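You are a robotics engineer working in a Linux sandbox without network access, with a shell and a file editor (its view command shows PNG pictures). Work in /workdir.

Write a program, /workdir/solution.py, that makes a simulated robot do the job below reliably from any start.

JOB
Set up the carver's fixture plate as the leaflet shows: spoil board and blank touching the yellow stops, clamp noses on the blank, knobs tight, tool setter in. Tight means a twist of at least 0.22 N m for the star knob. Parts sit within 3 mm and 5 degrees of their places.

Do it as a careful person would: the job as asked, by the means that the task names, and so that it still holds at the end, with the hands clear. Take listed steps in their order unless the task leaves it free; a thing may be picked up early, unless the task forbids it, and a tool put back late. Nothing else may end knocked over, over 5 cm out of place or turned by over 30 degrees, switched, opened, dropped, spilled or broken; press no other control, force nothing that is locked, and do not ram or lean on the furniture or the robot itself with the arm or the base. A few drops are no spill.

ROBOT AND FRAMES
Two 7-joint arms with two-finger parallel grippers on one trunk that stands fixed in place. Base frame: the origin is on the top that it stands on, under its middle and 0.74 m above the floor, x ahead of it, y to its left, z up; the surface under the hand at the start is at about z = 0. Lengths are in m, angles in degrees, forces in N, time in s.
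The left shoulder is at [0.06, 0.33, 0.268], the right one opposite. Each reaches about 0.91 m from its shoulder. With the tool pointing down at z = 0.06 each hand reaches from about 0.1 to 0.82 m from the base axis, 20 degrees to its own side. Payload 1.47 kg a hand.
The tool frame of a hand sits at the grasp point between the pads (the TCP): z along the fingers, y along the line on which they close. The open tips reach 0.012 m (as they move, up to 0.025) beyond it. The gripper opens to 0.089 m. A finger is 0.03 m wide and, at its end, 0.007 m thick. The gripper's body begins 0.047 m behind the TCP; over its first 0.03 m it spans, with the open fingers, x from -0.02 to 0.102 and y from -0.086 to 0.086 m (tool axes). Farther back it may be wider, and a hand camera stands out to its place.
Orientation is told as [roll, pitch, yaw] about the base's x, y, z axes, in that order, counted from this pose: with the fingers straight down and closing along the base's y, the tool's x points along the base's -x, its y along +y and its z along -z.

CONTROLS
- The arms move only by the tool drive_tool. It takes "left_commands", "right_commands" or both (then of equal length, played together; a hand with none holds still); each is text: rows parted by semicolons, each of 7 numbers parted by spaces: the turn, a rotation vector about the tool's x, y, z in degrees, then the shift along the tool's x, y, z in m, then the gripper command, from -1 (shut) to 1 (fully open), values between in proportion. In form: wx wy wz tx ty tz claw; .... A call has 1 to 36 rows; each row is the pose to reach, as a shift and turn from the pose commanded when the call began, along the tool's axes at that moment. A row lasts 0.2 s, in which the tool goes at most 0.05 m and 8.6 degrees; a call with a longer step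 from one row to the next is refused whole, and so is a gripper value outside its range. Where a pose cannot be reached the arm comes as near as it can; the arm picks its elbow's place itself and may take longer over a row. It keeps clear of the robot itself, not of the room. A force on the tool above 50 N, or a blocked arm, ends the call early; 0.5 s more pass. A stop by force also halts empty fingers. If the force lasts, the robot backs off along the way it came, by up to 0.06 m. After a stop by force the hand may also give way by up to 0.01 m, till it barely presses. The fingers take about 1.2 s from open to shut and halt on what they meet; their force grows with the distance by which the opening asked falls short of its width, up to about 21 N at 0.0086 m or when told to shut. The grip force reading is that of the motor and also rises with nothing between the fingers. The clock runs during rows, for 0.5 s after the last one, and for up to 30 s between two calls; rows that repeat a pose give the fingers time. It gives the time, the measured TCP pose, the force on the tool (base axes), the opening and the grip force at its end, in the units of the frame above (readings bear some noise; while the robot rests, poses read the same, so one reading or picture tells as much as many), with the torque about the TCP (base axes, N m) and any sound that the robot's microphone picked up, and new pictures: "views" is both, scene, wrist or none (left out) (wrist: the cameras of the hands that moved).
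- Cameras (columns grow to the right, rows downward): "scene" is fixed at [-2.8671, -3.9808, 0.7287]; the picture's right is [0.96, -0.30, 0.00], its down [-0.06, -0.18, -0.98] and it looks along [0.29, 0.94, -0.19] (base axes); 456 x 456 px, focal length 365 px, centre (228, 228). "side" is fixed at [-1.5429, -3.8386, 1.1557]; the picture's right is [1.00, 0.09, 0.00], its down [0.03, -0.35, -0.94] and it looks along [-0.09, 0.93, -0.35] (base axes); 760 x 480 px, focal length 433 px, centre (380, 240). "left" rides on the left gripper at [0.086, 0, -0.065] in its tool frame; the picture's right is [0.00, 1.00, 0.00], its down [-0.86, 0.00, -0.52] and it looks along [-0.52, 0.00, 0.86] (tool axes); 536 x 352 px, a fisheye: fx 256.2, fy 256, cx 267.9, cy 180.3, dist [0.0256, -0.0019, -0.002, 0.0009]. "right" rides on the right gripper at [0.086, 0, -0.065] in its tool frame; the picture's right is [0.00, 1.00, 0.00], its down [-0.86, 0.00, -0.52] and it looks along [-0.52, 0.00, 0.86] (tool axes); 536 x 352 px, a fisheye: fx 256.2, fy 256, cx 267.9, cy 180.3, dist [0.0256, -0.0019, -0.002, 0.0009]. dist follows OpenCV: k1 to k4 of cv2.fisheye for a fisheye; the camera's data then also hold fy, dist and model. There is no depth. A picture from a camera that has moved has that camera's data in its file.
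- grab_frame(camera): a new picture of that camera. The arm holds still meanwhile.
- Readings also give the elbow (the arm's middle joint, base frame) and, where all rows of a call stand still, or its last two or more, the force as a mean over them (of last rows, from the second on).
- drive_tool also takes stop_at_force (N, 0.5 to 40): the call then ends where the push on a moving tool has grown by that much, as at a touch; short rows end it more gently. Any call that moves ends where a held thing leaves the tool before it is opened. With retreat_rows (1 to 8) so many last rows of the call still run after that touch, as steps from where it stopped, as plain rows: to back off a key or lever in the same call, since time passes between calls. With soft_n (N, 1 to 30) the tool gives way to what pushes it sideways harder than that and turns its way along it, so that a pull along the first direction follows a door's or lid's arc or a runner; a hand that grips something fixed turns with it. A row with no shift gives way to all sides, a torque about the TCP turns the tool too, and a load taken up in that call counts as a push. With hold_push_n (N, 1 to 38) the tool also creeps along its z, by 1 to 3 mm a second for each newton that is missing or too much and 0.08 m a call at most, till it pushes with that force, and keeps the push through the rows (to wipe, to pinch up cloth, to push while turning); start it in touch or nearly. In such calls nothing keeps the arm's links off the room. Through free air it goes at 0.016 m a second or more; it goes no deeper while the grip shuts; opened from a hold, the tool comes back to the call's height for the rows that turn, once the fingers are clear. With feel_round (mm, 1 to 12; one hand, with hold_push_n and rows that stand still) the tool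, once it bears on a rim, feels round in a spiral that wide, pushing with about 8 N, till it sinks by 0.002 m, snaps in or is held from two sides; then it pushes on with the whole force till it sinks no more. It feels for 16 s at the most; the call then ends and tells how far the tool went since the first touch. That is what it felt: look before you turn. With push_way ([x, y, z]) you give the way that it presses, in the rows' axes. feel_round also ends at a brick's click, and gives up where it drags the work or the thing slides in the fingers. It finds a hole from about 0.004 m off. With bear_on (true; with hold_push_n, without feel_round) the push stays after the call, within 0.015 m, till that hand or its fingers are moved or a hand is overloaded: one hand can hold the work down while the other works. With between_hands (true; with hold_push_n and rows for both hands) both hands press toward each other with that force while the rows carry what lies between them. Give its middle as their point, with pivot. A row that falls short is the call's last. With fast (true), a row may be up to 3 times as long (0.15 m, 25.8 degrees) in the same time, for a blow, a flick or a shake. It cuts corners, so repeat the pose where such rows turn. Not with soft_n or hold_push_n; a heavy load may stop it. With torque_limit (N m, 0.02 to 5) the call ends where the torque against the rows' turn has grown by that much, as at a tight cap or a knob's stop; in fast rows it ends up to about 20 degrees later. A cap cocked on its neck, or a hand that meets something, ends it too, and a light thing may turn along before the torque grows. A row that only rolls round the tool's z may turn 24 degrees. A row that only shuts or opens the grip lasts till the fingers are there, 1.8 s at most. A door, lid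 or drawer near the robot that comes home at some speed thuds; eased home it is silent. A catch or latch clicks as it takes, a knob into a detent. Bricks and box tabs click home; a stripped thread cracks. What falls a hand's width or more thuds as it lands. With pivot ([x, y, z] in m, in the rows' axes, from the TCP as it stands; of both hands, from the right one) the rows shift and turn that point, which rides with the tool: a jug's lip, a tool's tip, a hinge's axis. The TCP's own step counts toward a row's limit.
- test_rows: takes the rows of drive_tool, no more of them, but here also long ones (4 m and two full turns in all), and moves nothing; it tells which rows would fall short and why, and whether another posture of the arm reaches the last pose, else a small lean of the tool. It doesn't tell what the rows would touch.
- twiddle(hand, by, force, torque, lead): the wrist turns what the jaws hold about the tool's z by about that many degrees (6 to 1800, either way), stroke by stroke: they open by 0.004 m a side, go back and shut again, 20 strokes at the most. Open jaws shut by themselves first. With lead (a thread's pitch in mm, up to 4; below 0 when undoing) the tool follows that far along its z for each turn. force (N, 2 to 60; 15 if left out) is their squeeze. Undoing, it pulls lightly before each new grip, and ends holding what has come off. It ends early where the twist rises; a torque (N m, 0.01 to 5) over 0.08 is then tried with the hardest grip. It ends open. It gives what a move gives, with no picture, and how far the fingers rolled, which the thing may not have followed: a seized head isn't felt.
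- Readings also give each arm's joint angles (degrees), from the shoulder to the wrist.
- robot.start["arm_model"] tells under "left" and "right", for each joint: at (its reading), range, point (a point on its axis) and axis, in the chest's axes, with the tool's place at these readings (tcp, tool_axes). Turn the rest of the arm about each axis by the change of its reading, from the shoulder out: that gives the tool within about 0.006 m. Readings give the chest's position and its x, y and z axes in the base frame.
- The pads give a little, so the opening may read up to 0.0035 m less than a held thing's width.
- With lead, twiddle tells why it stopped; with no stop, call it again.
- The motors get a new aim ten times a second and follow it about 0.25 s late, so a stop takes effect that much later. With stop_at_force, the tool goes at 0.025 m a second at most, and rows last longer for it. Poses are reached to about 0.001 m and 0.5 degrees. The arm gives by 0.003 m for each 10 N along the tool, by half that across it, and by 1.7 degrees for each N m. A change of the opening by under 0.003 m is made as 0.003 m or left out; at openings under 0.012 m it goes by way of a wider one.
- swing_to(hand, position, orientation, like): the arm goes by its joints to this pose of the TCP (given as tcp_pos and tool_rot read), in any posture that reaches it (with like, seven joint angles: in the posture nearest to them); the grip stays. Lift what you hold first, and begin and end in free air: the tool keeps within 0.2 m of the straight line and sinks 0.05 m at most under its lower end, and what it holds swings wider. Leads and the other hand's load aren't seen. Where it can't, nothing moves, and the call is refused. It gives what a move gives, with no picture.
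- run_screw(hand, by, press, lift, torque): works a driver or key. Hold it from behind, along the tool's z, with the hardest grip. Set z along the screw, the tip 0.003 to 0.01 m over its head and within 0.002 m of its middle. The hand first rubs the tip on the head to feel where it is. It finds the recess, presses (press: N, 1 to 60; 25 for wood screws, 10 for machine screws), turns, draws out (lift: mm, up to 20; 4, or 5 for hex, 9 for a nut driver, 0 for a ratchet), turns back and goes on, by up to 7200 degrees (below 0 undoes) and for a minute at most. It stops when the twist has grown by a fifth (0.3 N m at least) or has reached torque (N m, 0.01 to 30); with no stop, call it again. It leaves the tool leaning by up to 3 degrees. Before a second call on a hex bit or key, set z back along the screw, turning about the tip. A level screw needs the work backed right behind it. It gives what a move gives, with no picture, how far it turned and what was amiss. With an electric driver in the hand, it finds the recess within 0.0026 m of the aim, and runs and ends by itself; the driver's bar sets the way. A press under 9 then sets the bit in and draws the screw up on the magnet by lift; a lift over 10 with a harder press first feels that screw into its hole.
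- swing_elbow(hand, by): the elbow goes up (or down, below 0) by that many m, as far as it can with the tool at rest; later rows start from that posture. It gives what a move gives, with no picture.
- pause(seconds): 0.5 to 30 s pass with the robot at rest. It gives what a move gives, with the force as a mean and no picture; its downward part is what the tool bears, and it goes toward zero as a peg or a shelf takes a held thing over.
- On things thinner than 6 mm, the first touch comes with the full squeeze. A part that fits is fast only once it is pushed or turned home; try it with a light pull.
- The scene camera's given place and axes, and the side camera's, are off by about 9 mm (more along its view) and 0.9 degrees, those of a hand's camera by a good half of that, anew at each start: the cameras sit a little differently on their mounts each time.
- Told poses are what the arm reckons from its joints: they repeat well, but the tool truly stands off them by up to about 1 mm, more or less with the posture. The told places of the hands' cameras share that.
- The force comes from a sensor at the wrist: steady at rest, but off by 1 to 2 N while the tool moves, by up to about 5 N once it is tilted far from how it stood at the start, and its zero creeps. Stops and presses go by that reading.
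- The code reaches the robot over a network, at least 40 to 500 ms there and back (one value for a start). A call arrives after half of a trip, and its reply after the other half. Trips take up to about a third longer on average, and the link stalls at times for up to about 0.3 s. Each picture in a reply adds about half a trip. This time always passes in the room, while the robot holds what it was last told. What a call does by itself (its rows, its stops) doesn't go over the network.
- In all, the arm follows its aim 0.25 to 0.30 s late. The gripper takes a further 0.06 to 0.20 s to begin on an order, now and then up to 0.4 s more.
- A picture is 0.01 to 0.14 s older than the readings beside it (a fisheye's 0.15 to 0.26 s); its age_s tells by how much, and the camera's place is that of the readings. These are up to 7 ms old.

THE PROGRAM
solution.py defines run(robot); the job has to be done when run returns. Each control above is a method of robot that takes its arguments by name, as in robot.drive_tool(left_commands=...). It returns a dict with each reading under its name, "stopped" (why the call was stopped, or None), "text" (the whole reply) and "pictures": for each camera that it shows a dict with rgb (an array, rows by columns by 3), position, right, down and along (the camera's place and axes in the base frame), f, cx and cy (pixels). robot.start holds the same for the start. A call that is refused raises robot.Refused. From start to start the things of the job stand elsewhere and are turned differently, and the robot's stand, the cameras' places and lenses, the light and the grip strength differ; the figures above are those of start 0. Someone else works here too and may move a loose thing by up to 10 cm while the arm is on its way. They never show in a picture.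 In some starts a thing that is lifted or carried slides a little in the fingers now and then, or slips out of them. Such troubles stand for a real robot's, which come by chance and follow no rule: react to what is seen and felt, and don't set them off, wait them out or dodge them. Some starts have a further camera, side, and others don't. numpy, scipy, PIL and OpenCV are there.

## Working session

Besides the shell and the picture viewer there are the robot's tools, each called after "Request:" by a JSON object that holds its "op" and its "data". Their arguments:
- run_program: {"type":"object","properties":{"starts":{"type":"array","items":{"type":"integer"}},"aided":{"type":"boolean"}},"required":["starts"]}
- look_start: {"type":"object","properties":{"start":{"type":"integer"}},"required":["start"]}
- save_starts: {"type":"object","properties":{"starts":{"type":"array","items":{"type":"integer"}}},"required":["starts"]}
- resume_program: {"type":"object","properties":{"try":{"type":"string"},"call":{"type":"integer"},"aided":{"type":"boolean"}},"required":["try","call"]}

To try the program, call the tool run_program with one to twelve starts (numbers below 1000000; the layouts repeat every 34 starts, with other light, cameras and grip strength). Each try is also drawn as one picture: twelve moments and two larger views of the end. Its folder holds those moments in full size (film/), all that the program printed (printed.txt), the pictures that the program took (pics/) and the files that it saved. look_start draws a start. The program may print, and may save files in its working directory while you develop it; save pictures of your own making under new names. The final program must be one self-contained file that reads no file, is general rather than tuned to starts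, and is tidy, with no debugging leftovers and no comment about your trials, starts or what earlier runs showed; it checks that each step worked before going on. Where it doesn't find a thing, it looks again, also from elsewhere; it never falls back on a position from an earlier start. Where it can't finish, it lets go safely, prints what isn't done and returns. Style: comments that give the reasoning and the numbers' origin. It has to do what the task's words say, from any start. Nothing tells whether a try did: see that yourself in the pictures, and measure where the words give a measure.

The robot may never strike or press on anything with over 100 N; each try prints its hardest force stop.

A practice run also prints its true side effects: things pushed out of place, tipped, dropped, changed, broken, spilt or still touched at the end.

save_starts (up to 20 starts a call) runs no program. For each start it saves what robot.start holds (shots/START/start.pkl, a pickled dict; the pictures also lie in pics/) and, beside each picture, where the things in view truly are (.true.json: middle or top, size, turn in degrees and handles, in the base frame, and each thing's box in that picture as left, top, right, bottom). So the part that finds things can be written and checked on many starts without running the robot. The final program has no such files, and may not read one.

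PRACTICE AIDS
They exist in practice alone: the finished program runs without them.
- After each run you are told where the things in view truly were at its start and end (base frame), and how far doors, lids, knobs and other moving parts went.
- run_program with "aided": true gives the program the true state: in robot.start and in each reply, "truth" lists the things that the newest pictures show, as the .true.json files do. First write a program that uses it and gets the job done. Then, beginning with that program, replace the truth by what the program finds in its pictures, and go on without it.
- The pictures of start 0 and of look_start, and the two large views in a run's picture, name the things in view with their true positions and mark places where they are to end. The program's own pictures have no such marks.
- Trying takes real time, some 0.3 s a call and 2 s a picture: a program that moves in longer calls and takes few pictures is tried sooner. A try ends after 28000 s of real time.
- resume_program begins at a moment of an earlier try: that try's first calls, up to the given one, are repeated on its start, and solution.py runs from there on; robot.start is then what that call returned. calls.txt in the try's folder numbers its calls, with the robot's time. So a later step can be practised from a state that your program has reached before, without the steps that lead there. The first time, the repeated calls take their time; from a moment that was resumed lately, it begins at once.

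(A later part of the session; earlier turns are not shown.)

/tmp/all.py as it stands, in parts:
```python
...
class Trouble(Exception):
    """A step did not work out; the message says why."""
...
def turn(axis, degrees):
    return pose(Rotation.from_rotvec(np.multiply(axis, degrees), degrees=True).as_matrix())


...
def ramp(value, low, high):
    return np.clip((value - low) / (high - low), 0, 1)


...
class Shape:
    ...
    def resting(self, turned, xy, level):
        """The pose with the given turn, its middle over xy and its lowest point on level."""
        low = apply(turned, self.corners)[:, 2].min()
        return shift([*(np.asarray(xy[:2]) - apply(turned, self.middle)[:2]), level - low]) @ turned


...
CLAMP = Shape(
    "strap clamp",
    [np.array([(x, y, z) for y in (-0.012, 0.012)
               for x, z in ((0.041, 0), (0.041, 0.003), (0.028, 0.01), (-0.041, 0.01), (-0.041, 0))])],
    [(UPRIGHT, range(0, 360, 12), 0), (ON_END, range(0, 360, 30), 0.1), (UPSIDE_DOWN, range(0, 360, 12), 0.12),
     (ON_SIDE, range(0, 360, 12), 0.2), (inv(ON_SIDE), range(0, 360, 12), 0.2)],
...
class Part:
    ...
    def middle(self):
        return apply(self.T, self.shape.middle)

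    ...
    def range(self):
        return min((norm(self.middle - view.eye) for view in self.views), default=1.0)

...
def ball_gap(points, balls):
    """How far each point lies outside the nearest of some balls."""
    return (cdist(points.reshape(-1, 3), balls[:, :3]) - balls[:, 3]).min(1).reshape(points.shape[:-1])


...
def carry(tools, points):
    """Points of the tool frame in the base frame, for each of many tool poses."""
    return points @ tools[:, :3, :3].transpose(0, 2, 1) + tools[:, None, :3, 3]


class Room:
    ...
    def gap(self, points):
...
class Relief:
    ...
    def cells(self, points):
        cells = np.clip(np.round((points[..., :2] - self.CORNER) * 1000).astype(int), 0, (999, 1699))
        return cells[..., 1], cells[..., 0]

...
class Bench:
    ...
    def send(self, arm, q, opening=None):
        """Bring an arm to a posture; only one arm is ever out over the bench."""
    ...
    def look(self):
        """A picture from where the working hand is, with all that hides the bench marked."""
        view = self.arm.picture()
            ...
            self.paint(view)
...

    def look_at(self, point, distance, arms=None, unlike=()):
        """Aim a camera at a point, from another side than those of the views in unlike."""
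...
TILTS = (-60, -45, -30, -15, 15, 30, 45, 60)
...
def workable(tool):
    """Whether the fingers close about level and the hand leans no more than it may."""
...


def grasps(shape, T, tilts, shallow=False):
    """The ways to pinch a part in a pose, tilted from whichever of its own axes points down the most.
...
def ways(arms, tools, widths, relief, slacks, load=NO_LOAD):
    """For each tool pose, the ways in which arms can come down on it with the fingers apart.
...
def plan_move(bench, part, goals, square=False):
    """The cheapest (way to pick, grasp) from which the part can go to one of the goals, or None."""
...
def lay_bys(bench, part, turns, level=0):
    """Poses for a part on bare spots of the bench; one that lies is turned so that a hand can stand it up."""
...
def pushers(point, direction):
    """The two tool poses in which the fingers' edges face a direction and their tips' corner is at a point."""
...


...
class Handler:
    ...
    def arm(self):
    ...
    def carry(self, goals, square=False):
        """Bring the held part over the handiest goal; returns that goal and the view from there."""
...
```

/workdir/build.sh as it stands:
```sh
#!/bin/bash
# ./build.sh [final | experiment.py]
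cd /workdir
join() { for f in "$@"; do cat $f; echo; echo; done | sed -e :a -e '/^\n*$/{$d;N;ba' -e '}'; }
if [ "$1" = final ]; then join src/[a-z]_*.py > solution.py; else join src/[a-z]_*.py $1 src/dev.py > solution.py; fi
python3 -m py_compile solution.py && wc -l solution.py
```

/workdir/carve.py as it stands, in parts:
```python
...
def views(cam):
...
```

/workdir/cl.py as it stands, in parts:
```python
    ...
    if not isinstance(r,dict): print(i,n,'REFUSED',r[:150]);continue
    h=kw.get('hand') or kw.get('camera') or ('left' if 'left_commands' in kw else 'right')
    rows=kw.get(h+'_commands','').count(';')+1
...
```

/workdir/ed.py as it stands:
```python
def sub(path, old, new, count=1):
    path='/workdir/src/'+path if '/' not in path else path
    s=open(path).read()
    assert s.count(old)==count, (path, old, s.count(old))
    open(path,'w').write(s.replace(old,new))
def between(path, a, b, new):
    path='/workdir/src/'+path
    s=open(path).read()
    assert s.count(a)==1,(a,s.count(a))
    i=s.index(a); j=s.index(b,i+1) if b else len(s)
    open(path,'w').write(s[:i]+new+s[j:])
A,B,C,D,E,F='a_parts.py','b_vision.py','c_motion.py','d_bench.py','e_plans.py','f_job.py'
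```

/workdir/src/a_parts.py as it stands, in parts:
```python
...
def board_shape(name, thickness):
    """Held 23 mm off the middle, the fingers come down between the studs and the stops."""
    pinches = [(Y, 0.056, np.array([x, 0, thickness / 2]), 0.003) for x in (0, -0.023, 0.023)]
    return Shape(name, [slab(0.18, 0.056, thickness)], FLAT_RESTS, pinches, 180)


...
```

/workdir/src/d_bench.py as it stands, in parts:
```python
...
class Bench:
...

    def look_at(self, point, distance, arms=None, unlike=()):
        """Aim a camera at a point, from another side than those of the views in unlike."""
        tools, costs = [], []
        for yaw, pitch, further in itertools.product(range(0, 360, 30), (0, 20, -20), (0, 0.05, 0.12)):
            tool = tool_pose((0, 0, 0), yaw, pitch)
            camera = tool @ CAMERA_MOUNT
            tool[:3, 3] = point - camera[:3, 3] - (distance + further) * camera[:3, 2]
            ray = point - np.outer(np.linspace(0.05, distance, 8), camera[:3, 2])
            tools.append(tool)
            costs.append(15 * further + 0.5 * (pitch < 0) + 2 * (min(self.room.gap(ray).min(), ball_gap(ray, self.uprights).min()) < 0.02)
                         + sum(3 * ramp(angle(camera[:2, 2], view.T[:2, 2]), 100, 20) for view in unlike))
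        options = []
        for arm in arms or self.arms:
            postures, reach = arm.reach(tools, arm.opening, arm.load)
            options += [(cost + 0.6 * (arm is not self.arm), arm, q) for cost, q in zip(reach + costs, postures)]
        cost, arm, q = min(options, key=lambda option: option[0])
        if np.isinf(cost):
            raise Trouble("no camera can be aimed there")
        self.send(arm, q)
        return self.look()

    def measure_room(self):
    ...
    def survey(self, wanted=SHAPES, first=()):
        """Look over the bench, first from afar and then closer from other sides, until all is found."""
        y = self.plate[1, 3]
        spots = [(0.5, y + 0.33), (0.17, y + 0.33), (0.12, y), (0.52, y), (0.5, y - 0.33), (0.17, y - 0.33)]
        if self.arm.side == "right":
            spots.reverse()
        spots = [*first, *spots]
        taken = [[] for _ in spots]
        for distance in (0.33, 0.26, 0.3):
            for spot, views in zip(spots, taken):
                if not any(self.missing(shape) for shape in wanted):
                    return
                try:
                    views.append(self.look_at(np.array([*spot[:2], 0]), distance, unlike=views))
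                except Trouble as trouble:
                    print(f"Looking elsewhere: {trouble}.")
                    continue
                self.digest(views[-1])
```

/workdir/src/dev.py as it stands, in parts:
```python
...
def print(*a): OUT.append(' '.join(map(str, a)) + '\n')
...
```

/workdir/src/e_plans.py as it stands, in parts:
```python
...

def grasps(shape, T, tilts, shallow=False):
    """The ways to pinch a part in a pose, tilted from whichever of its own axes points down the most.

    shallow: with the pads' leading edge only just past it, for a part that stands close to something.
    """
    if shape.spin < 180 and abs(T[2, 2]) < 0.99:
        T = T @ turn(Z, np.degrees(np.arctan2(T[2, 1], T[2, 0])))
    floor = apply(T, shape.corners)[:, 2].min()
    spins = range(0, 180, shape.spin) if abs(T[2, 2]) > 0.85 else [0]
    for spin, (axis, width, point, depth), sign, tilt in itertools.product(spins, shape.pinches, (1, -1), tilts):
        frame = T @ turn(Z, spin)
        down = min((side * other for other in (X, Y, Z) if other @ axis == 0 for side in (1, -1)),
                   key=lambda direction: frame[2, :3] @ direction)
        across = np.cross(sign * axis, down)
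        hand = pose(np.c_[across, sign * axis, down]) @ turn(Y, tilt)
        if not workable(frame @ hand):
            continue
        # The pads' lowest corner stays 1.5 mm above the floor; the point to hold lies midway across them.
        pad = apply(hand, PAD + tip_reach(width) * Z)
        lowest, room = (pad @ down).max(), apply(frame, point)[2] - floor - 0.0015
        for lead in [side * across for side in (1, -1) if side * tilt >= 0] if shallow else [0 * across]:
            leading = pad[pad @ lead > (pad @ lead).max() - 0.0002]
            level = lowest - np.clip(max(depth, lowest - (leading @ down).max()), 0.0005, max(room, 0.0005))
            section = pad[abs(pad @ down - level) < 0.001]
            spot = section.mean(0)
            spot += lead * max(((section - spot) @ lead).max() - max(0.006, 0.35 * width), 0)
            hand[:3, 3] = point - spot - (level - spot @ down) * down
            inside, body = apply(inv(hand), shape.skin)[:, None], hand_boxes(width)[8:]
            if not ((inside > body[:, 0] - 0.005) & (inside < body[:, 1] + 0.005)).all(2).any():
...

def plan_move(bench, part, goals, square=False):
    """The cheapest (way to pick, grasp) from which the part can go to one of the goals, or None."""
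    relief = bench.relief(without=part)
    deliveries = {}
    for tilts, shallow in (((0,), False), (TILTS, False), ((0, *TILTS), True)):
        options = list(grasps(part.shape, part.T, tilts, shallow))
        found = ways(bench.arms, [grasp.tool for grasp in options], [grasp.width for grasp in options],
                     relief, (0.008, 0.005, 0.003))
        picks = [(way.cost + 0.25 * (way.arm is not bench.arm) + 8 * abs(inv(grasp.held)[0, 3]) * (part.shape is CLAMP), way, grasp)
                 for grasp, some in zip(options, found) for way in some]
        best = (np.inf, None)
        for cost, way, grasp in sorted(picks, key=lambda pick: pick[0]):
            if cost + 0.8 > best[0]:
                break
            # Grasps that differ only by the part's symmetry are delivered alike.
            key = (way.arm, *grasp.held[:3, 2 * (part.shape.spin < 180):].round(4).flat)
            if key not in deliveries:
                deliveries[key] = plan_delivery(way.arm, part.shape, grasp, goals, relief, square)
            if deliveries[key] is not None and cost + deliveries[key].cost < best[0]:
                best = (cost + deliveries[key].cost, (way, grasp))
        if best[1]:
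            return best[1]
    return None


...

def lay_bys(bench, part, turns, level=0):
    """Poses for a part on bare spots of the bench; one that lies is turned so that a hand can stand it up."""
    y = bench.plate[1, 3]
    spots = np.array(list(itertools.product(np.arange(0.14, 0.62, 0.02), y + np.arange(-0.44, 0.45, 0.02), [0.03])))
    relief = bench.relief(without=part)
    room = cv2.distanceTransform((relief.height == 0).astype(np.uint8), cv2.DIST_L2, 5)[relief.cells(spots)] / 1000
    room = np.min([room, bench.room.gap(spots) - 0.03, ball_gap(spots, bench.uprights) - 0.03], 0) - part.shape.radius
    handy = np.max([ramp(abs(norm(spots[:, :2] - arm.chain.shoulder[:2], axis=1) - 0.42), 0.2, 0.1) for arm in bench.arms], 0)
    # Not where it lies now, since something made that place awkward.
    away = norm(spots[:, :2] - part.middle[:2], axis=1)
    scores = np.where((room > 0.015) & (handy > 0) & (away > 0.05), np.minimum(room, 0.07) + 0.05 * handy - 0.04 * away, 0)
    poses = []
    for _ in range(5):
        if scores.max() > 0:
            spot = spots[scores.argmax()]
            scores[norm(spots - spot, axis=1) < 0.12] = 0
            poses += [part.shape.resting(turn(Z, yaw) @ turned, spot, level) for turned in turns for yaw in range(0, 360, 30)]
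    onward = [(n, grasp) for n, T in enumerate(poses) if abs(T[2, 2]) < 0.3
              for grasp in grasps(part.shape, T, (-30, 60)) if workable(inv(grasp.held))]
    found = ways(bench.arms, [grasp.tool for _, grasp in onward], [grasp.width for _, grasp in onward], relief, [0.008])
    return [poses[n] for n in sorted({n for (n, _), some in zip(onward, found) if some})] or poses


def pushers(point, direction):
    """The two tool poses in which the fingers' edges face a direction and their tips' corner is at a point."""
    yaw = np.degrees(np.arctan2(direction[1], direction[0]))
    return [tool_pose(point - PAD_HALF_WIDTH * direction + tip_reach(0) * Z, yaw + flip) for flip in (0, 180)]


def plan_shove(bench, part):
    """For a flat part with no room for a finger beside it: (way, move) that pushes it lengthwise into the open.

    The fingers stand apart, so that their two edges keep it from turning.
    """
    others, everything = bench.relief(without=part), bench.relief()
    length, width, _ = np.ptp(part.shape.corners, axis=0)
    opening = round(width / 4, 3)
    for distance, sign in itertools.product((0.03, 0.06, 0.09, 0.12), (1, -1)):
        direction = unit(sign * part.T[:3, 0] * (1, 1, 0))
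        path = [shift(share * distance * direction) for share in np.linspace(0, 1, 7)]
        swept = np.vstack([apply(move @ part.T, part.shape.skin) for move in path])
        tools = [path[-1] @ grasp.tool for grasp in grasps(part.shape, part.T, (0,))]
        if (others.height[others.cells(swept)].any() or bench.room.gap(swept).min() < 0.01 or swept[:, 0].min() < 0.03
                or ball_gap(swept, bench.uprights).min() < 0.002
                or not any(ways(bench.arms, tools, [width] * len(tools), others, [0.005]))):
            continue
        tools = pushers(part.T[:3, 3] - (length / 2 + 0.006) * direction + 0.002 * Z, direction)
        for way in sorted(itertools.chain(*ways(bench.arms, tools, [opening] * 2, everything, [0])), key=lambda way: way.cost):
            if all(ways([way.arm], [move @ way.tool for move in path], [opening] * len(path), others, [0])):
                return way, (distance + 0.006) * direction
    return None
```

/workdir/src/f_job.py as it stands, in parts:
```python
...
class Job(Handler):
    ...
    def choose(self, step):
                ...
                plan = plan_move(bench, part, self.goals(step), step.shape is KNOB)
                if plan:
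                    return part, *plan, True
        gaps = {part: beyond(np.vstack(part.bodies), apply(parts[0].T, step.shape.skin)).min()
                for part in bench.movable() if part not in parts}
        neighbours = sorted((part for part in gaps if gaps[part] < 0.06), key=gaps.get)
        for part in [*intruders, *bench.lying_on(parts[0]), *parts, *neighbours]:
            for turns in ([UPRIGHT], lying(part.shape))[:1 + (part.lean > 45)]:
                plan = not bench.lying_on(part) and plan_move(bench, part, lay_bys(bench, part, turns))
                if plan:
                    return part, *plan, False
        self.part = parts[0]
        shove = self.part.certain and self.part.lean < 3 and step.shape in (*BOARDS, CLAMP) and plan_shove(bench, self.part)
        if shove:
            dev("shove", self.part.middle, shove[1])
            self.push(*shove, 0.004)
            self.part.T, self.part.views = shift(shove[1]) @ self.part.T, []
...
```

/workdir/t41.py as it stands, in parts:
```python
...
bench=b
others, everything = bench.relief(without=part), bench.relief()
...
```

View /workdir/v/p.png

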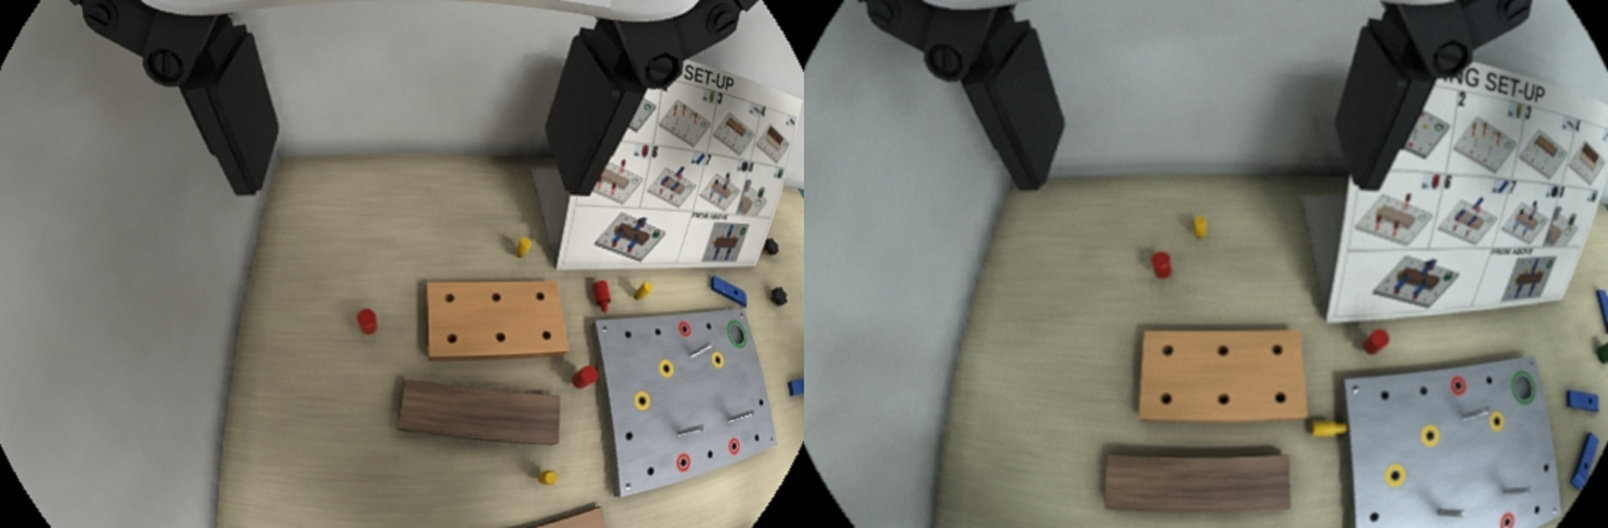

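```bash
cd /workdir && export OMP_NUM_THREADS=1 && python3 t39.py 24 spoil .176 .35 | head -42 | cut -c1-170;  python3 t39.py 27 spoil .067 .197 | head -42| cut -c1-170
```

```text
False tilt 0 z [ 0.  0. -1.] x [-0.12  0.99] margin 0.012 room 239 guard -46 l n0 air-1000 costinf r n16 air-32 costinf
False tilt 0 z [ 0.  0. -1.] x [ 0.12 -0.99] margin 0.012 room 263 guard -46 l n0 air-1000 costinf r n2 air-32 costinf
False tilt 0 z [ 0.  0. -1.] x [-0.12  0.99] margin 0.012 room 216 guard -42 l n0 air-1000 costinf r n14 air-28 costinf
False tilt 0 z [ 0.  0. -1.] x [ 0.12 -0.99] margin 0.012 room 266 guard -42 l n0 air-1000 costinf r n4 air-44 costinf
False tilt 0 z [ 0.  0. -1.] x [-0.12  0.99] margin 0.012 room 261 guard -47 l n0 air-1000 costinf r n16 air-33 costinf
False tilt 0 z [ 0.  0. -1.] x [ 0.12 -0.99] margin 0.012 room 261 guard -47 l n0 air-1000 costinf r n5 air-36 costinf
False tilt -30 z [ 0.06 -0.5  -0.87] x [-0.11  0.86] margin 0.012 room 205 guard -44 l n0 air-1000 costinf r n0 air-1000 costinf
False tilt -15 z [ 0.03 -0.26 -0.97] x [-0.12  0.96] margin 0.012 room 221 guard -47 l n0 air-1000 costinf r n0 air-1000 costinf
False tilt 15 z [-0.03  0.26 -0.97] x [-0.12  0.96] margin 0.012 room 255 guard -47 l n0 air-1000 costinf r n18 air-33 costinf
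False tilt 30 z [-0.06  0.5  -0.87] x [-0.11  0.86] margin 0.012 room 258 guard -47 l n0 air-1000 costinf r n23 air-33 costinf
False tilt 45 z [-0.09  0.7  -0.71] x [-0.09  0.7 ] margin 0.012 room 253 guard -44 l n4 air-30 costinf r n21 air-30 costinf
False tilt 60 z [-0.11  0.86 -0.5 ] x [-0.06  0.5 ] margin 0.012 room 246 guard -35 l n19 air-21 costinf r n37 air-21 costinf
False tilt -30 z [-0.06  0.5  -0.87] x [ 0.11 -0.86] margin 0.012 room 258 guard -47 l n0 air-1000 costinf r n13 air-33 costinf
False tilt -15 z [-0.03  0.26 -0.97] x [ 0.12 -0.96] margin 0.012 room 262 guard -47 l n0 air-1000 costinf r n8 air-33 costinf
False tilt 15 z [ 0.03 -0.26 -0.97] x [ 0.12 -0.96] margin 0.012 room 265 guard -47 l n0 air-1000 costinf r n0 air-1000 costinf
False tilt 30 z [ 0.06 -0.5  -0.87] x [ 0.11 -0.86] margin 0.012 room 229 guard -44 l n0 air-1000 costinf r n0 air-1000 costinf
False tilt 45 z [ 0.09 -0.7  -0.71] x [ 0.09 -0.7 ] margin 0.012 room 195 guard -34 l n5 air-19 costinf r n0 air-1000 costinf
False tilt 60 z [ 0.11 -0.86 -0.5 ] x [ 0.06 -0.5 ] margin 0.012 room 170 guard -22 l n17 air-8 costinf r n0 air-1000 costinf
False tilt -30 z [ 0.06 -0.5  -0.87] x [-0.11  0.86] margin 0.012 room 182 guard -27 l n0 air-1000 costinf r n0 air-1000 costinf
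False tilt -15 z [ 0.03 -0.26 -0.97] x [-0.12  0.96] margin 0.012 room 198 guard -38 l n0 air-1000 costinf r n0 air-1000 costinf
False tilt 15 z [-0.03  0.26 -0.97] x [-0.12  0.96] margin 0.012 room 232 guard -47 l n0 air-1000 costinf r n20 air-33 costinf
False tilt 30 z [-0.06  0.5  -0.87] x [-0.11  0.86] margin 0.012 room 260 guard -47 l n0 air-1000 costinf r n26 air-33 costinf
False tilt 45 z [-0.09  0.7  -0.71] x [-0.09  0.7 ] margin 0.012 room 255 guard -47 l n0 air-1000 costinf r n17 air-33 costinf
False tilt 60 z [-0.11  0.86 -0.5 ] x [-0.06  0.5 ] margin 0.012 room 248 guard -47 l n17 air-33 costinf r n39 air-33 costinf
False tilt -30 z [-0.06  0.5  -0.87] x [ 0.11 -0.86] margin 0.012 room 261 guard -47 l n0 air-1000 costinf r n10 air-33 costinf
False tilt -15 z [-0.03  0.26 -0.97] x [ 0.12 -0.96] margin 0.012 room 264 guard -46 l n0 air-1000 costinf r n8 air-33 costinf
False tilt 15 z [ 0.03 -0.26 -0.97] x [ 0.12 -0.96] margin 0.012 room 242 guard -38 l n0 air-1000 costinf r n0 air-1000 costinf
False tilt 30 z [ 0.06 -0.5  -0.87] x [ 0.11 -0.86] margin 0.012 room 206 guard -27 l n0 air-1000 costinf r n0 air-1000 costinf
False tilt 45 z [ 0.09 -0.7  -0.71] x [ 0.09 -0.7 ] margin 0.012 room 172 guard -13 l n10 air1 costinf r n0 air-1000 costinf
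False tilt 60 z [ 0.11 -0.86 -0.5 ] x [ 0.06 -0.5 ] margin 0.012 room 148 guard -6 l n16 air8 costinf r n0 air-1000 costinf
False tilt -30 z [ 0.06 -0.5  -0.87] x [-0.11  0.86] margin 0.012 room 228 guard -47 l n0 air-1000 costinf r n0 air-1000 costinf
False tilt -15 z [ 0.03 -0.26 -0.97] x [-0.12  0.96] margin 0.012 room 244 guard -47 l n0 air-1000 costinf r n0 air-1000 costinf
False tilt 15 z [-0.03  0.26 -0.97] x [-0.12  0.96] margin 0.012 room 260 guard -46 l n0 air-1000 costinf r n19 air-32 costinf
False tilt 30 z [-0.06  0.5  -0.87] x [-0.11  0.86] margin 0.012 room 256 guard -39 l n0 air-1000 costinf r n18 air-25 costinf
False tilt 45 z [-0.09  0.7  -0.71] x [-0.09  0.7 ] margin 0.012 room 250 guard -27 l n17 air-13 costinf r n23 air-13 costinf
False tilt 60 z [-0.11  0.86 -0.5 ] x [-0.06  0.5 ] margin 0.008 room 243 guard -15 l n18 air-1 costinf r n34 air-1 costinf
False tilt -30 z [-0.06  0.5  -0.87] x [ 0.11 -0.86] margin 0.012 room 256 guard -39 l n0 air-1000 costinf r n8 air-26 costinf
False tilt -15 z [-0.03  0.26 -0.97] x [ 0.12 -0.96] margin 0.012 room 260 guard -46 l n0 air-1000 costinf r n9 air-33 costinf
False tilt 15 z [ 0.03 -0.26 -0.97] x [ 0.12 -0.96] margin 0.012 room 264 guard -47 l n0 air-1000 costinf r n0 air-1000 costinf
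False tilt 30 z [ 0.06 -0.5  -0.87] x [ 0.11 -0.86] margin 0.012 room 252 guard -47 l n0 air-1000 costinf r n0 air-1000 costinf
False tilt 45 z [ 0.09 -0.7  -0.71] x [ 0.09 -0.7 ] margin 0.012 room 218 guard -47 l n2 air-33 costinf r n0 air-1000 costinf
False tilt 60 z [ 0.11 -0.86 -0.5 ] x [ 0.06 -0.5 ] margin 0.012 room 193 guard -40 l n17 air-26 costinf r n0 air-1000 costinf
False tilt 0 z [ 0.  0. -1.] x [-1.   -0.03] margin 0.012 room 323 guard -16 l n0 air-1000 costinf r n24 air-48 costinf
False tilt 0 z [ 0.  0. -1.] x [1.   0.03] margin 0.012 room 289 guard -16 l n0 air-1000 costinf r n24 air-48 costinf
False tilt 0 z [ 0.  0. -1.] x [-1.   -0.03] margin 0.012 room 323 guard -14 l n0 air-1000 costinf r n22 air-45 costinf
False tilt 0 z [ 0.  0. -1.] x [1.   0.03] margin 0.012 room 309 guard -14 l n0 air-1000 costinf r n22 air-45 costinf
False tilt 0 z [ 0.  0. -1.] x [-1.   -0.03] margin 0.012 room 310 guard -15 l n0 air-1000 costinf r n23 air-42 costinf
False tilt 0 z [ 0.  0. -1.] x [1.   0.03] margin 0.012 room 269 guard -15 l n0 air-1000 costinf r n24 air-42 costinf
False tilt -30 z [ 0.5   0.02 -0.87] x [-0.87 -0.03] margin 0.012 room 323 guard -14 l n0 air-1000 costinf r n24 air2 costinf
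False tilt -15 z [ 0.26  0.01 -0.97] x [-0.97 -0.03] margin 0.012 room 323 guard -15 l n0 air-1000 costinf r n23 air-27 costinf
False tilt 15 z [-0.26 -0.01 -0.97] x [-0.97 -0.03] margin 0.012 room 322 guard -16 l n0 air-1000 costinf r n23 air-20 costinf
False tilt 30 z [-0.5  -0.02 -0.87] x [-0.87 -0.03] margin 0.012 room 299 guard -15 l n0 air-1000 costinf r n25 air-1 costinf
False tilt 45 z [-0.71 -0.02 -0.71] x [-0.71 -0.02] margin 0.012 room 265 guard -15 l n14 air-1 costinf r n23 air-1 costinf
False tilt 60 z [-0.87 -0.03 -0.5 ] x [-0.5  -0.02] margin 0.0 room 230 guard -12 l n20 air2 costinf r n18 air2 costinf
False tilt -30 z [-0.5  -0.02 -0.87] x [0.87 0.03] margin 0.0 room 247 guard -15 l n0 air-1000 costinf r n26 air-1 costinf
False tilt -15 z [-0.26 -0.01 -0.97] x [0.97 0.03] margin 0.012 room 268 guard -16 l n0 air-1000 costinf r n24 air-20 costinf
False tilt 15 z [ 0.26  0.01 -0.97] x [0.97 0.03] margin 0.012 room 317 guard -15 l n0 air-1000 costinf r n24 air-27 costinf
False tilt 30 z [ 0.5   0.02 -0.87] x [0.87 0.03] margin 0.012 room 323 guard -14 l n0 air-1000 costinf r n22 air2 costinf
False tilt 45 z [ 0.71  0.02 -0.71] x [0.71 0.02] margin 0.012 room 324 guard -10 l n10 air9 costinf r n24 air9 costinf
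False tilt 60 z [ 0.87  0.03 -0.5 ] x [0.5  0.02] margin 0.012 room 324 guard -3 l n18 air17 costinf r n17 air17 costinf
False tilt -30 z [ 0.5   0.02 -0.87] x [-0.87 -0.03] margin 0.012 room 324 guard -6 l n1 air-27 costinf r n22 air13 costinf
False tilt -15 z [ 0.26  0.01 -0.97] x [-0.97 -0.03] margin 0.012 room 324 guard -12 l n0 air-1000 costinf r n24 air-10 costinf
False tilt 15 z [-0.26 -0.01 -0.97] x [-0.97 -0.03] margin 0.012 room 323 guard -15 l n0 air-1000 costinf r n24 air-35 costinf
False tilt 30 z [-0.5  -0.02 -0.87] x [-0.87 -0.03] margin 0.012 room 320 guard -16 l n0 air-1000 costinf r n27 air-1 costinf
False tilt 45 z [-0.71 -0.02 -0.71] x [-0.71 -0.02] margin 0.012 room 285 guard -15 l n6 air-70 costinf r n25 air-1 costinf
False tilt 60 z [-0.87 -0.03 -0.5 ] x [-0.5  -0.02] margin 0.005 room 250 guard -15 l n18 air-1 costinf r n19 air-1 costinf
False tilt -30 z [-0.5  -0.02 -0.87] x [0.87 0.03] margin 0.012 room 267 guard -16 l n0 air-1000 costinf r n26 air-1 costinf
False tilt -15 z [-0.26 -0.01 -0.97] x [0.97 0.03] margin 0.012 room 288 guard -15 l n0 air-1000 costinf r n24 air-35 costinf
False tilt 15 z [ 0.26  0.01 -0.97] x [0.97 0.03] margin 0.012 room 324 guard -12 l n0 air-1000 costinf r n24 air-10 costinf
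False tilt 30 z [ 0.5   0.02 -0.87] x [0.87 0.03] margin 0.012 room 324 guard -6 l n0 air-1000 costinf r n27 air13 costinf
False tilt 45 z [ 0.71  0.02 -0.71] x [0.71 0.02] margin 0.012 room 325 guard 3 l n16 air23 costinf r n23 air23 costinf
False tilt 60 z [ 0.87  0.03 -0.5 ] x [0.5  0.02] margin 0.012 room 325 guard 13 l n20 air24 cost1.2 r n17 air24 costinf
False tilt -30 z [ 0.5   0.02 -0.87] x [-0.87 -0.03] margin 0.012 room 309 guard -15 l n0 air-1000 costinf r n26 air-1 costinf
False tilt -15 z [ 0.26  0.01 -0.97] x [-0.97 -0.03] margin 0.012 room 306 guard -15 l n0 air-1000 costinf r n24 air-40 costinf
False tilt 15 z [-0.26 -0.01 -0.97] x [-0.97 -0.03] margin 0.012 room 303 guard -16 l n0 air-1000 costinf r n21 air-2 costinf
False tilt 30 z [-0.5  -0.02 -0.87] x [-0.87 -0.03] margin 0.012 room 279 guard -14 l n2 air-76 costinf r n23 air0 costinf
False tilt 45 z [-0.71 -0.02 -0.71] x [-0.71 -0.02] margin 0.012 room 245 guard -9 l n16 air5 costinf r n20 air5 costinf
False tilt 60 z [-0.87 -0.03 -0.5 ] x [-0.5  -0.02] margin 0.0 room 210 guard -1 l n20 air13 costinf r n18 air13 costinf
False tilt -30 z [-0.5  -0.02 -0.87] x [0.87 0.03] margin 0.0 room 227 guard -14 l n2 air-0 costinf r n23 air0 costinf
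False tilt -15 z [-0.26 -0.01 -0.97] x [0.97 0.03] margin 0.012 room 248 guard -16 l n0 air-1000 costinf r n21 air-2 costinf
False tilt 15 z [ 0.26  0.01 -0.97] x [0.97 0.03] margin 0.012 room 297 guard -15 l n0 air-1000 costinf r n24 air-40 costinf
False tilt 30 z [ 0.5   0.02 -0.87] x [0.87 0.03] margin 0.012 room 309 guard -15 l n0 air-1000 costinf r n25 air-1 costinf
False tilt 45 z [ 0.71  0.02 -0.71] x [0.71 0.02] margin 0.012 room 316 guard -15 l n4 air-71 costinf r n26 air-0 costinf
False tilt 60 z [ 0.87  0.03 -0.5 ] x [0.5  0.02] margin 0.012 room 322 guard -13 l n18 air4 costinf r n20 air4 costinfException ignored on flushing sys.stdout:
BrokenPipeError: [Errno 32] Broken pipe
Exception ignored on flushing sys.stdout:
BrokenPipeError: [Errno 32] Broken pipe
```

```bash
cd /workdir && export OMP_NUM_THREADS=1 && python3 - <<'EOF'
from ed import *
sub(A,'''    """Held 23 mm off the middle, the fingers come down between the studs and the stops."""
    pinches = [(Y, 0.056, np.array([x, 0, thickness / 2]), 0.003) for x in (0, -0.023, 0.023)]
''','''    """Held 23 mm off the middle, the fingers come down between the studs and the stops."""
    pinches = [(Y, 0.056, np.array([x, 0, thickness / 2]), 0.003) for x in (0, -0.023, 0.023, -0.05, 0.05, -0.075, 0.075)]
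''')
sub(E,'''def grasps(shape, T, tilts, shallow=False):
    """The ways to pinch a part in a pose, tilted from whichever of its own axes points down the most.

    shallow: with the pads' leading edge only just past it, for a part that stands close to something.
    """
''','''def grasps(shape, T, tilts, cramped=False):
    """The ways to pinch a part in a pose, tilted from whichever of its own axes points down the most.

    cramped: also far from its middle, and with the pads' leading edge only just past the point held.
    """
    pinches = [pinch for pinch in shape.pinches if cramped or abs(pinch[2][0]) < 0.025]
''')
sub(E,"itertools.product(spins, shape.pinches, (1, -1), tilts)","itertools.product(spins, pinches, (1, -1), tilts)")
sub(E,"if side * tilt >= 0] if shallow else [0 * across]","if side * tilt >= 0] if cramped else [0 * across]")
sub(E,'''def plan_move(bench, part, goals, square=False):
    """The cheapest (way to pick, grasp) from which the part can go to one of the goals, or None."""
''','''def plan_move(bench, part, goals, square=False, anyhow=False):
    """The cheapest (way to pick, grasp) from which the part can go to one of the goals, or None.

    A plumb hand is preferred to a tilted one; anyhow: failing both, a cramped grasp will do.
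    """
''')
sub(E,'''    for tilts, shallow in (((0,), False), (TILTS, False), ((0, *TILTS), True)):
        options = list(grasps(part.shape, part.T, tilts, shallow))
''','''    for tilts, cramped in [((0,), False), (TILTS, False)] + [((0, *TILTS), True)] * anyhow:
        options = list(grasps(part.shape, part.T, tilts, cramped))
''')
sub(E,'''        picks = [(way.cost + 0.25 * (way.arm is not bench.arm) + 8 * abs(inv(grasp.held)[0, 3]) * (part.shape is CLAMP), way, grasp)
''','''        picks = [(way.cost + 0.25 * (way.arm is not bench.arm) + 5 * abs(inv(grasp.held)[0, 3]), way, grasp)
''')
sub(F,"plan_move(bench, part, lay_bys(bench, part, turns))","plan_move(bench, part, lay_bys(bench, part, turns), anyhow=True)")
EOF
(timeout 570 python3 t10.py 24 27 0 1 2 3 4 5 6 7 8 9 10 11 12 13 14 > /tmp/a.txt 2>&1 &  timeout 570 python3 t10.py 15 16 17 18 19 20 21 22 23 25 26 28 29 30 31 32 33 > /tmp/b.txt 2>&1; wait); cat /tmp/a.txt /tmp/b.txt
```

```text
24 stoL stoR stoR boaL30> boaL blaL posL posL posL30> posL claR claR claR knoR knoR knoL setL 5s
27 stoL stoR stoR30>(2.7) stoL60> stoL posR> !!spoil board[0.07 0.2 ]l0 blaR posR posR posL claL claR claL knoR knoL knoR setR 8s
0 stoL stoL15 stoL> stoL30> stoL boaR15 blaL posL posL posR30> posR claR claR claR30 knoR knoR knoR30> knoR setR15 9s
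1 stoR stoR stoR15> stoR60> stoR boaR15 blaL posL posL30 posL claR claR30 claR knoR knoR knoR30> knoR setR 9s
2 stoL stoL blaL>(2.5) stoL> stoL30> stoL boaL15 blaL posL posR15 posR claR claR claR knoR knoR knoR15> knoR setR15 10s
3 stoL30 stoL stoR posR> boaR15 blaL posL posL posL claR claR claR30 knoR knoR knoL setL 4s
4 stoL stoL stoL boaR blaL posL posL posL claR claR claR knoL knoR knoR30> knoR setR15 4s
5 stoL15 stoL stoL boaL15 blaL posL posL15 posL claL claL claL knoL knoL knoL setL 3s
6 stoL30 stoL stoL boaL15 blaL posL posL15 posL claR claR claR knoR knoR knoR setR 3s
7 stoL30 stoL stoL boaR15 blaR posL posL posL claR claR30 claR15 knoR knoR knoL setL15 4s
8 stoL30 stoL stoL boaL15 blaL> blaR posL posR posL30> posL claR60(2.2) claR claR knoR knoR knoR30> knoR setR 6s
9 stoL stoR stoL boaR blaL posL posR posL30> posL claL(2.8) claL claL knoR knoR knoR15> knoR setR 7s
10 stoL stoL stoL30> stoL boaR15 blaR posR posR posL claR claR claR> claR knoR knoR knoR15> knoR setR30 9s
11 stoL30 stoL stoL30 boaL30(2.3) blaL posL posL15 posL claL claR claR knoR knoR knoR15> knoR setR 5s
12 stoL stoL stoL boaL15 blaL posR posR posL30> posL30> posL claL15 claL claL knoL knoL knoR30> knoR setR 7s
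13 stoL stoR stoL boaL30(2.1) blaL posL15 posL posL claL claR claR45>(2.1) claL knoR knoR knoR setR 4s
14 stoL stoL stoL boaR45(2.1) blaR posL posL posR30> posR15 claL claR claL knoR knoL knoL setR 4s
15 stoL stoL stoL30 boaL15 blaL posR15 posR posL claR45(2.0) claR claR knoR knoR knoR setR 4s
16 stoL stoL stoL boaR blaL posR posR posR30>(2.1) posR claR claR claR knoL knoR knoR setR30 4s
17 stoL15 stoL stoL boaR blaL posL30 posL posL claL claR claR15 knoR knoR knoR setR 4s
18 stoR stoR15 stoR15> stoR boaR blaL posL posL posL30> posL claR30 claR claR knoR knoR knoR30> knoR setL 8s
19 stoL15 stoL stoL boaL blaL posL posL posL30> posL claL claL setL 4s
20 stoL stoL stoL boaR blaR posR15 posR30 posR claR claR claR knoR knoR knoR30> knoR setR 5s
21 stoL stoL stoL30> stoL boaR blaR posR15 posR posL claL claR15 claR knoR knoL knoL setR 4s
22 stoR stoR stoL boaR blaL posL posL posL claL claL claR knoL knoR knoR setR 2s
23 stoR stoR stoR15 posR19> boaL15 blaL posL posL posL claL claL30 claR15 knoR knoL knoR setR 4s
25 stoR stoR15 stoR boaR blaL posL posL posL> posL30> posL claL claL claL knoL knoL knoR setR 6s
26 stoR stoL stoL30> stoL posL19> boaL blaL posL posL15 posL30> posL30> posL claR claR claR knoL knoR knoR setR 11s
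28 stoL15 stoR stoL posR19> boaR blaL posR15 posR posR claR45(2.2) claR claR knoR knoR knoR 5s
29 stoL stoL stoL boaR blaL posL posL posL claR claR claR knoR knoL knoL30> knoR setL 4s
30 stoL stoL stoL boaL15 blaL posR posR posL30> posL15 claR claR claR knoR knoR knoR setR 4s
31 stoL30 stoL stoL boaL15 blaL posL posL15 posL> posL60> posL claL30 claL claL45>(2.0) claL knoL knoL knoL setL 9s
32 stoL stoL stoL boaL15 blaL posL posL15> posL30> posL15 posL30> posL30> posL claL claL claL knoL knoL knoL30> knoL setL 12s
33 stoL stoL stoL> stoL30> stoL boaL15 blaL posL posL posR claR claR claR knoL knoL knoL setL 5s
```

```bash
cd /workdir && export OMP_NUM_THREADS=1 && python3 - <<'EOF'
from ed import *
between(E,'def lay_bys(','def pushers(','''def bare(bench, relief, points):
    """How far points lie from everything that stands on the bench, and from its borders."""
    things = cv2.distanceTransform((relief.height == 0).astype(np.uint8), cv2.DIST_L2, 5)[relief.cells(points)] / 1000
    return np.min([things, bench.room.gap(points), ball_gap(points, bench.uprights), points[..., 0] - 0.03], 0)


def lay_bys(bench, part, turns, level=0):
    """Poses for a part on bare spots of the bench; one that lies is turned so that a hand can stand it up."""
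    shape, relief = part.shape, bench.relief(without=part)
    spots = np.array(list(itertools.product(np.arange(0.14, 0.62, 0.02), bench.plate[1, 3] + np.arange(-0.5, 0.51, 0.02), [0.03])))
    # The hand needs 0.05 m more room beside tall things than the part does.
    tall = np.minimum(bench.room.gap(spots), ball_gap(spots, bench.uprights))
    room = np.min([bare(bench, relief, spots), tall - 0.05, np.full(len(spots), shape.radius + 0.07)], 0)
    handy = np.max([ramp(abs(norm(spots[:, :2] - arm.chain.shoulder[:2], axis=1) - 0.42), 0.2, 0.1) for arm in bench.arms], 0)
    # Not where it lies now, since something made that place awkward.
    away = norm(spots[:, :2] - part.middle[:2], axis=1)
    scores = np.where((room > 0.04) & (handy > 0) & (away > 0.05), room + 0.05 * handy - 0.04 * away, 0)
    poses = []
    for _ in range(6):
        spot = spots[scores.argmax()]
        scores[norm(spots - spot, axis=1) < 0.12] = 0
        poses += [shape.resting(turn(Z, yaw) @ turned, spot, level) for turned in turns for yaw in range(0, 360, 30)]
    poses = list(itertools.compress(poses, bare(bench, relief, carry(np.array(poses), shape.skin)).min(1) > 0.018))
    onward = [(n, grasp) for n, T in enumerate(poses) if abs(T[2, 2]) < 0.3
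              for grasp in grasps(shape, T, (-30, 60)) if workable(inv(grasp.held))]
    found = ways(bench.arms, [grasp.tool for _, grasp in onward], [grasp.width for _, grasp in onward], relief, [0.008])
    return [poses[n] for n in sorted({n for (n, _), some in zip(onward, found) if some})] or poses


''')
sub(E,'''        if (others.height[others.cells(swept)].any() or bench.room.gap(swept).min() < 0.01 or swept[:, 0].min() < 0.03
                or ball_gap(swept, bench.uprights).min() < 0.002
                or not any(ways(bench.arms, tools, [width] * len(tools), others, [0.005]))):
''','''        # It may graze what it lies beside, but must come no closer to anything.
        if (bare(bench, others, swept).min() < min(bare(bench, others, swept[:len(part.shape.skin)]).min() - 0.001, 0.005)
                or others.height[others.cells(swept)].any() or not any(ways(bench.arms, tools, [width] * len(tools), others, [0.005]))):
''')
EOF
(timeout 570 python3 t10.py 27 24 0 1 2 8 > /tmp/a.txt 2>&1 &  timeout 570 python3 t10.py 18 26 31 32 12 > /tmp/b.txt 2>&1; wait); cat /tmp/a.txt /tmp/b.txt
```

```text
27 stoL stoR stoR30>(2.7) stoR30> stoR boaL60>(2.5) boaL15 blaR posR posR posL claL claR claL knoR knoL knoR setR 7s
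24 stoL stoR stoR boaL30> boaL blaL posL posL posL30> posL claR claR claR knoR knoR knoL setL 4s
0 stoL stoL15 stoL> stoR30> stoR boaR15 blaL posL posL posR30> posR claR claR claR30 knoR knoR knoR30> knoR setR15 10s
1 stoR stoR stoR15> stoR60> stoR boaR15 blaL posL posL30 posL claR claR30 claR knoR knoR knoR30> knoR setR 9s
2 stoL stoL blaL>(2.5) stoL> stoL30> stoR boaL15 blaL posL posR15 posR claR claR claR knoR knoR knoR15> knoR setR15 11s
8 stoL30 stoL stoL boaL15 blaL> blaL posL posR posL30> posL claR60(2.2) claR claR knoR knoR knoR30> knoR setR 6s
18 stoR stoR15 stoR15> stoR boaR blaL posL posL posL30> posL claR30 claR claR knoR knoR knoR30> knoR setL 9s
26 stoR stoL stoL30> stoL posL19> boaL blaL posL posL15 posL30> posL30> posL claR claR claR knoL knoR knoR setR 12s
31 stoL30 stoL stoL boaL15 blaL posL posL15 posL> posL60> posL claL30 claL claL45>(2.0) claL knoL knoL knoL setL 10s
32 stoL stoL stoL boaL15 blaL posL posL15> posL30> posL15 posL30> posL60> posL claL claL claL knoL knoL knoL30> knoL setL 14s
12 stoL stoL stoL boaL15 blaL posR posR posL30> posL30> posR claL15 claL claL knoL knoL knoR30> knoR setR 7s
```

```bash
cd /workdir && export OMP_NUM_THREADS=1 && python3 - <<'EOF'
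from ed import *
sub(D,'''        """Aim a camera at a point, from another side than those of the views in unlike."""
''','''        """Aim a camera at a point, from another side than those of the views in unlike.

        Where none can be aimed, the view is the one from where the hand happens to be.
        """
''')
sub(D,"def look_at(self, point, distance, arms=None, unlike=()):","def look_at(self, point, distance, unlike=()):")
sub(D,"for arm in arms or self.arms:","for arm in self.arms:")
sub(D,'''        cost, arm, q = min(options, key=lambda option: option[0])
        if np.isinf(cost):
            raise Trouble("no camera can be aimed there")
        self.send(arm, q)
        return self.look()
''','''        for _, arm, q in sorted((option for option in options if np.isfinite(option[0])), key=lambda option: option[0])[:3]:
            try:
                self.send(arm, q)
                break
            except Trouble as trouble:
                print(f"Looking from elsewhere: {trouble}.")
        return self.look()
''')
sub(D,'''                try:
                    views.append(self.look_at(np.array([*spot[:2], 0]), distance, unlike=views))
                except Trouble as trouble:
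                    print(f"Looking elsewhere: {trouble}.")
                    continue
''','''                views.append(self.look_at(np.array([*spot[:2], 0]), distance, unlike=views))
''')
sub('/workdir/cl.py',"    h=kw.get('hand')","    if n=='test_rows': print(i,n,r['text'][:200].replace('\\n',' '));continue\n    h=kw.get('hand')")
EOF
cat t30.py | head -20; ./build.sh
```

```text
# drive_tool calls that fell short: what does the reply say
from lib import *
import re
from t29 import pairs
for run in sys.argv[1:]:
    log=pickle.load(open(glob.glob(f'/workdir/runs/{run}/log.pkl')[0],'rb'));b=Bench(Fake(load(run)[0][2]))
    for i,(n,kw,r) in enumerate(log):
        if n=='drive_tool' and isinstance(r,dict):
            a=b.arms['right_commands' in kw];prev=[x[2] for x in log[:i] if isinstance(x[2],dict)][-1]
            a.read(prev);T0=a.T;q0=a.q;row=np.array(kw[a.side+'_commands'].split(';')[-1].split(),float)
            goal=T0@pose(Rotation.from_rotvec(row[:3],degrees=True).as_matrix(),row[3:6]);a.read(r)
            d=(a.T-goal)[:3,3]*1e3
            if not r['stopped'] and norm(d)>2.6:
                p=pairs(a,a.q,np.radians(r[a.other.side+'_joint angles']),a.opening)
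                print(run,i,a.side,'goal',goal[:3,3].round(3),'off',d.round(1),'tilt',round(angle(goal[:3,2],-Z)),np.degrees(a.q).round().astype(int).tolist(),{k:float(v[0]) for k,v in p.items() if v[0]<.03})
2148 solution.py
```

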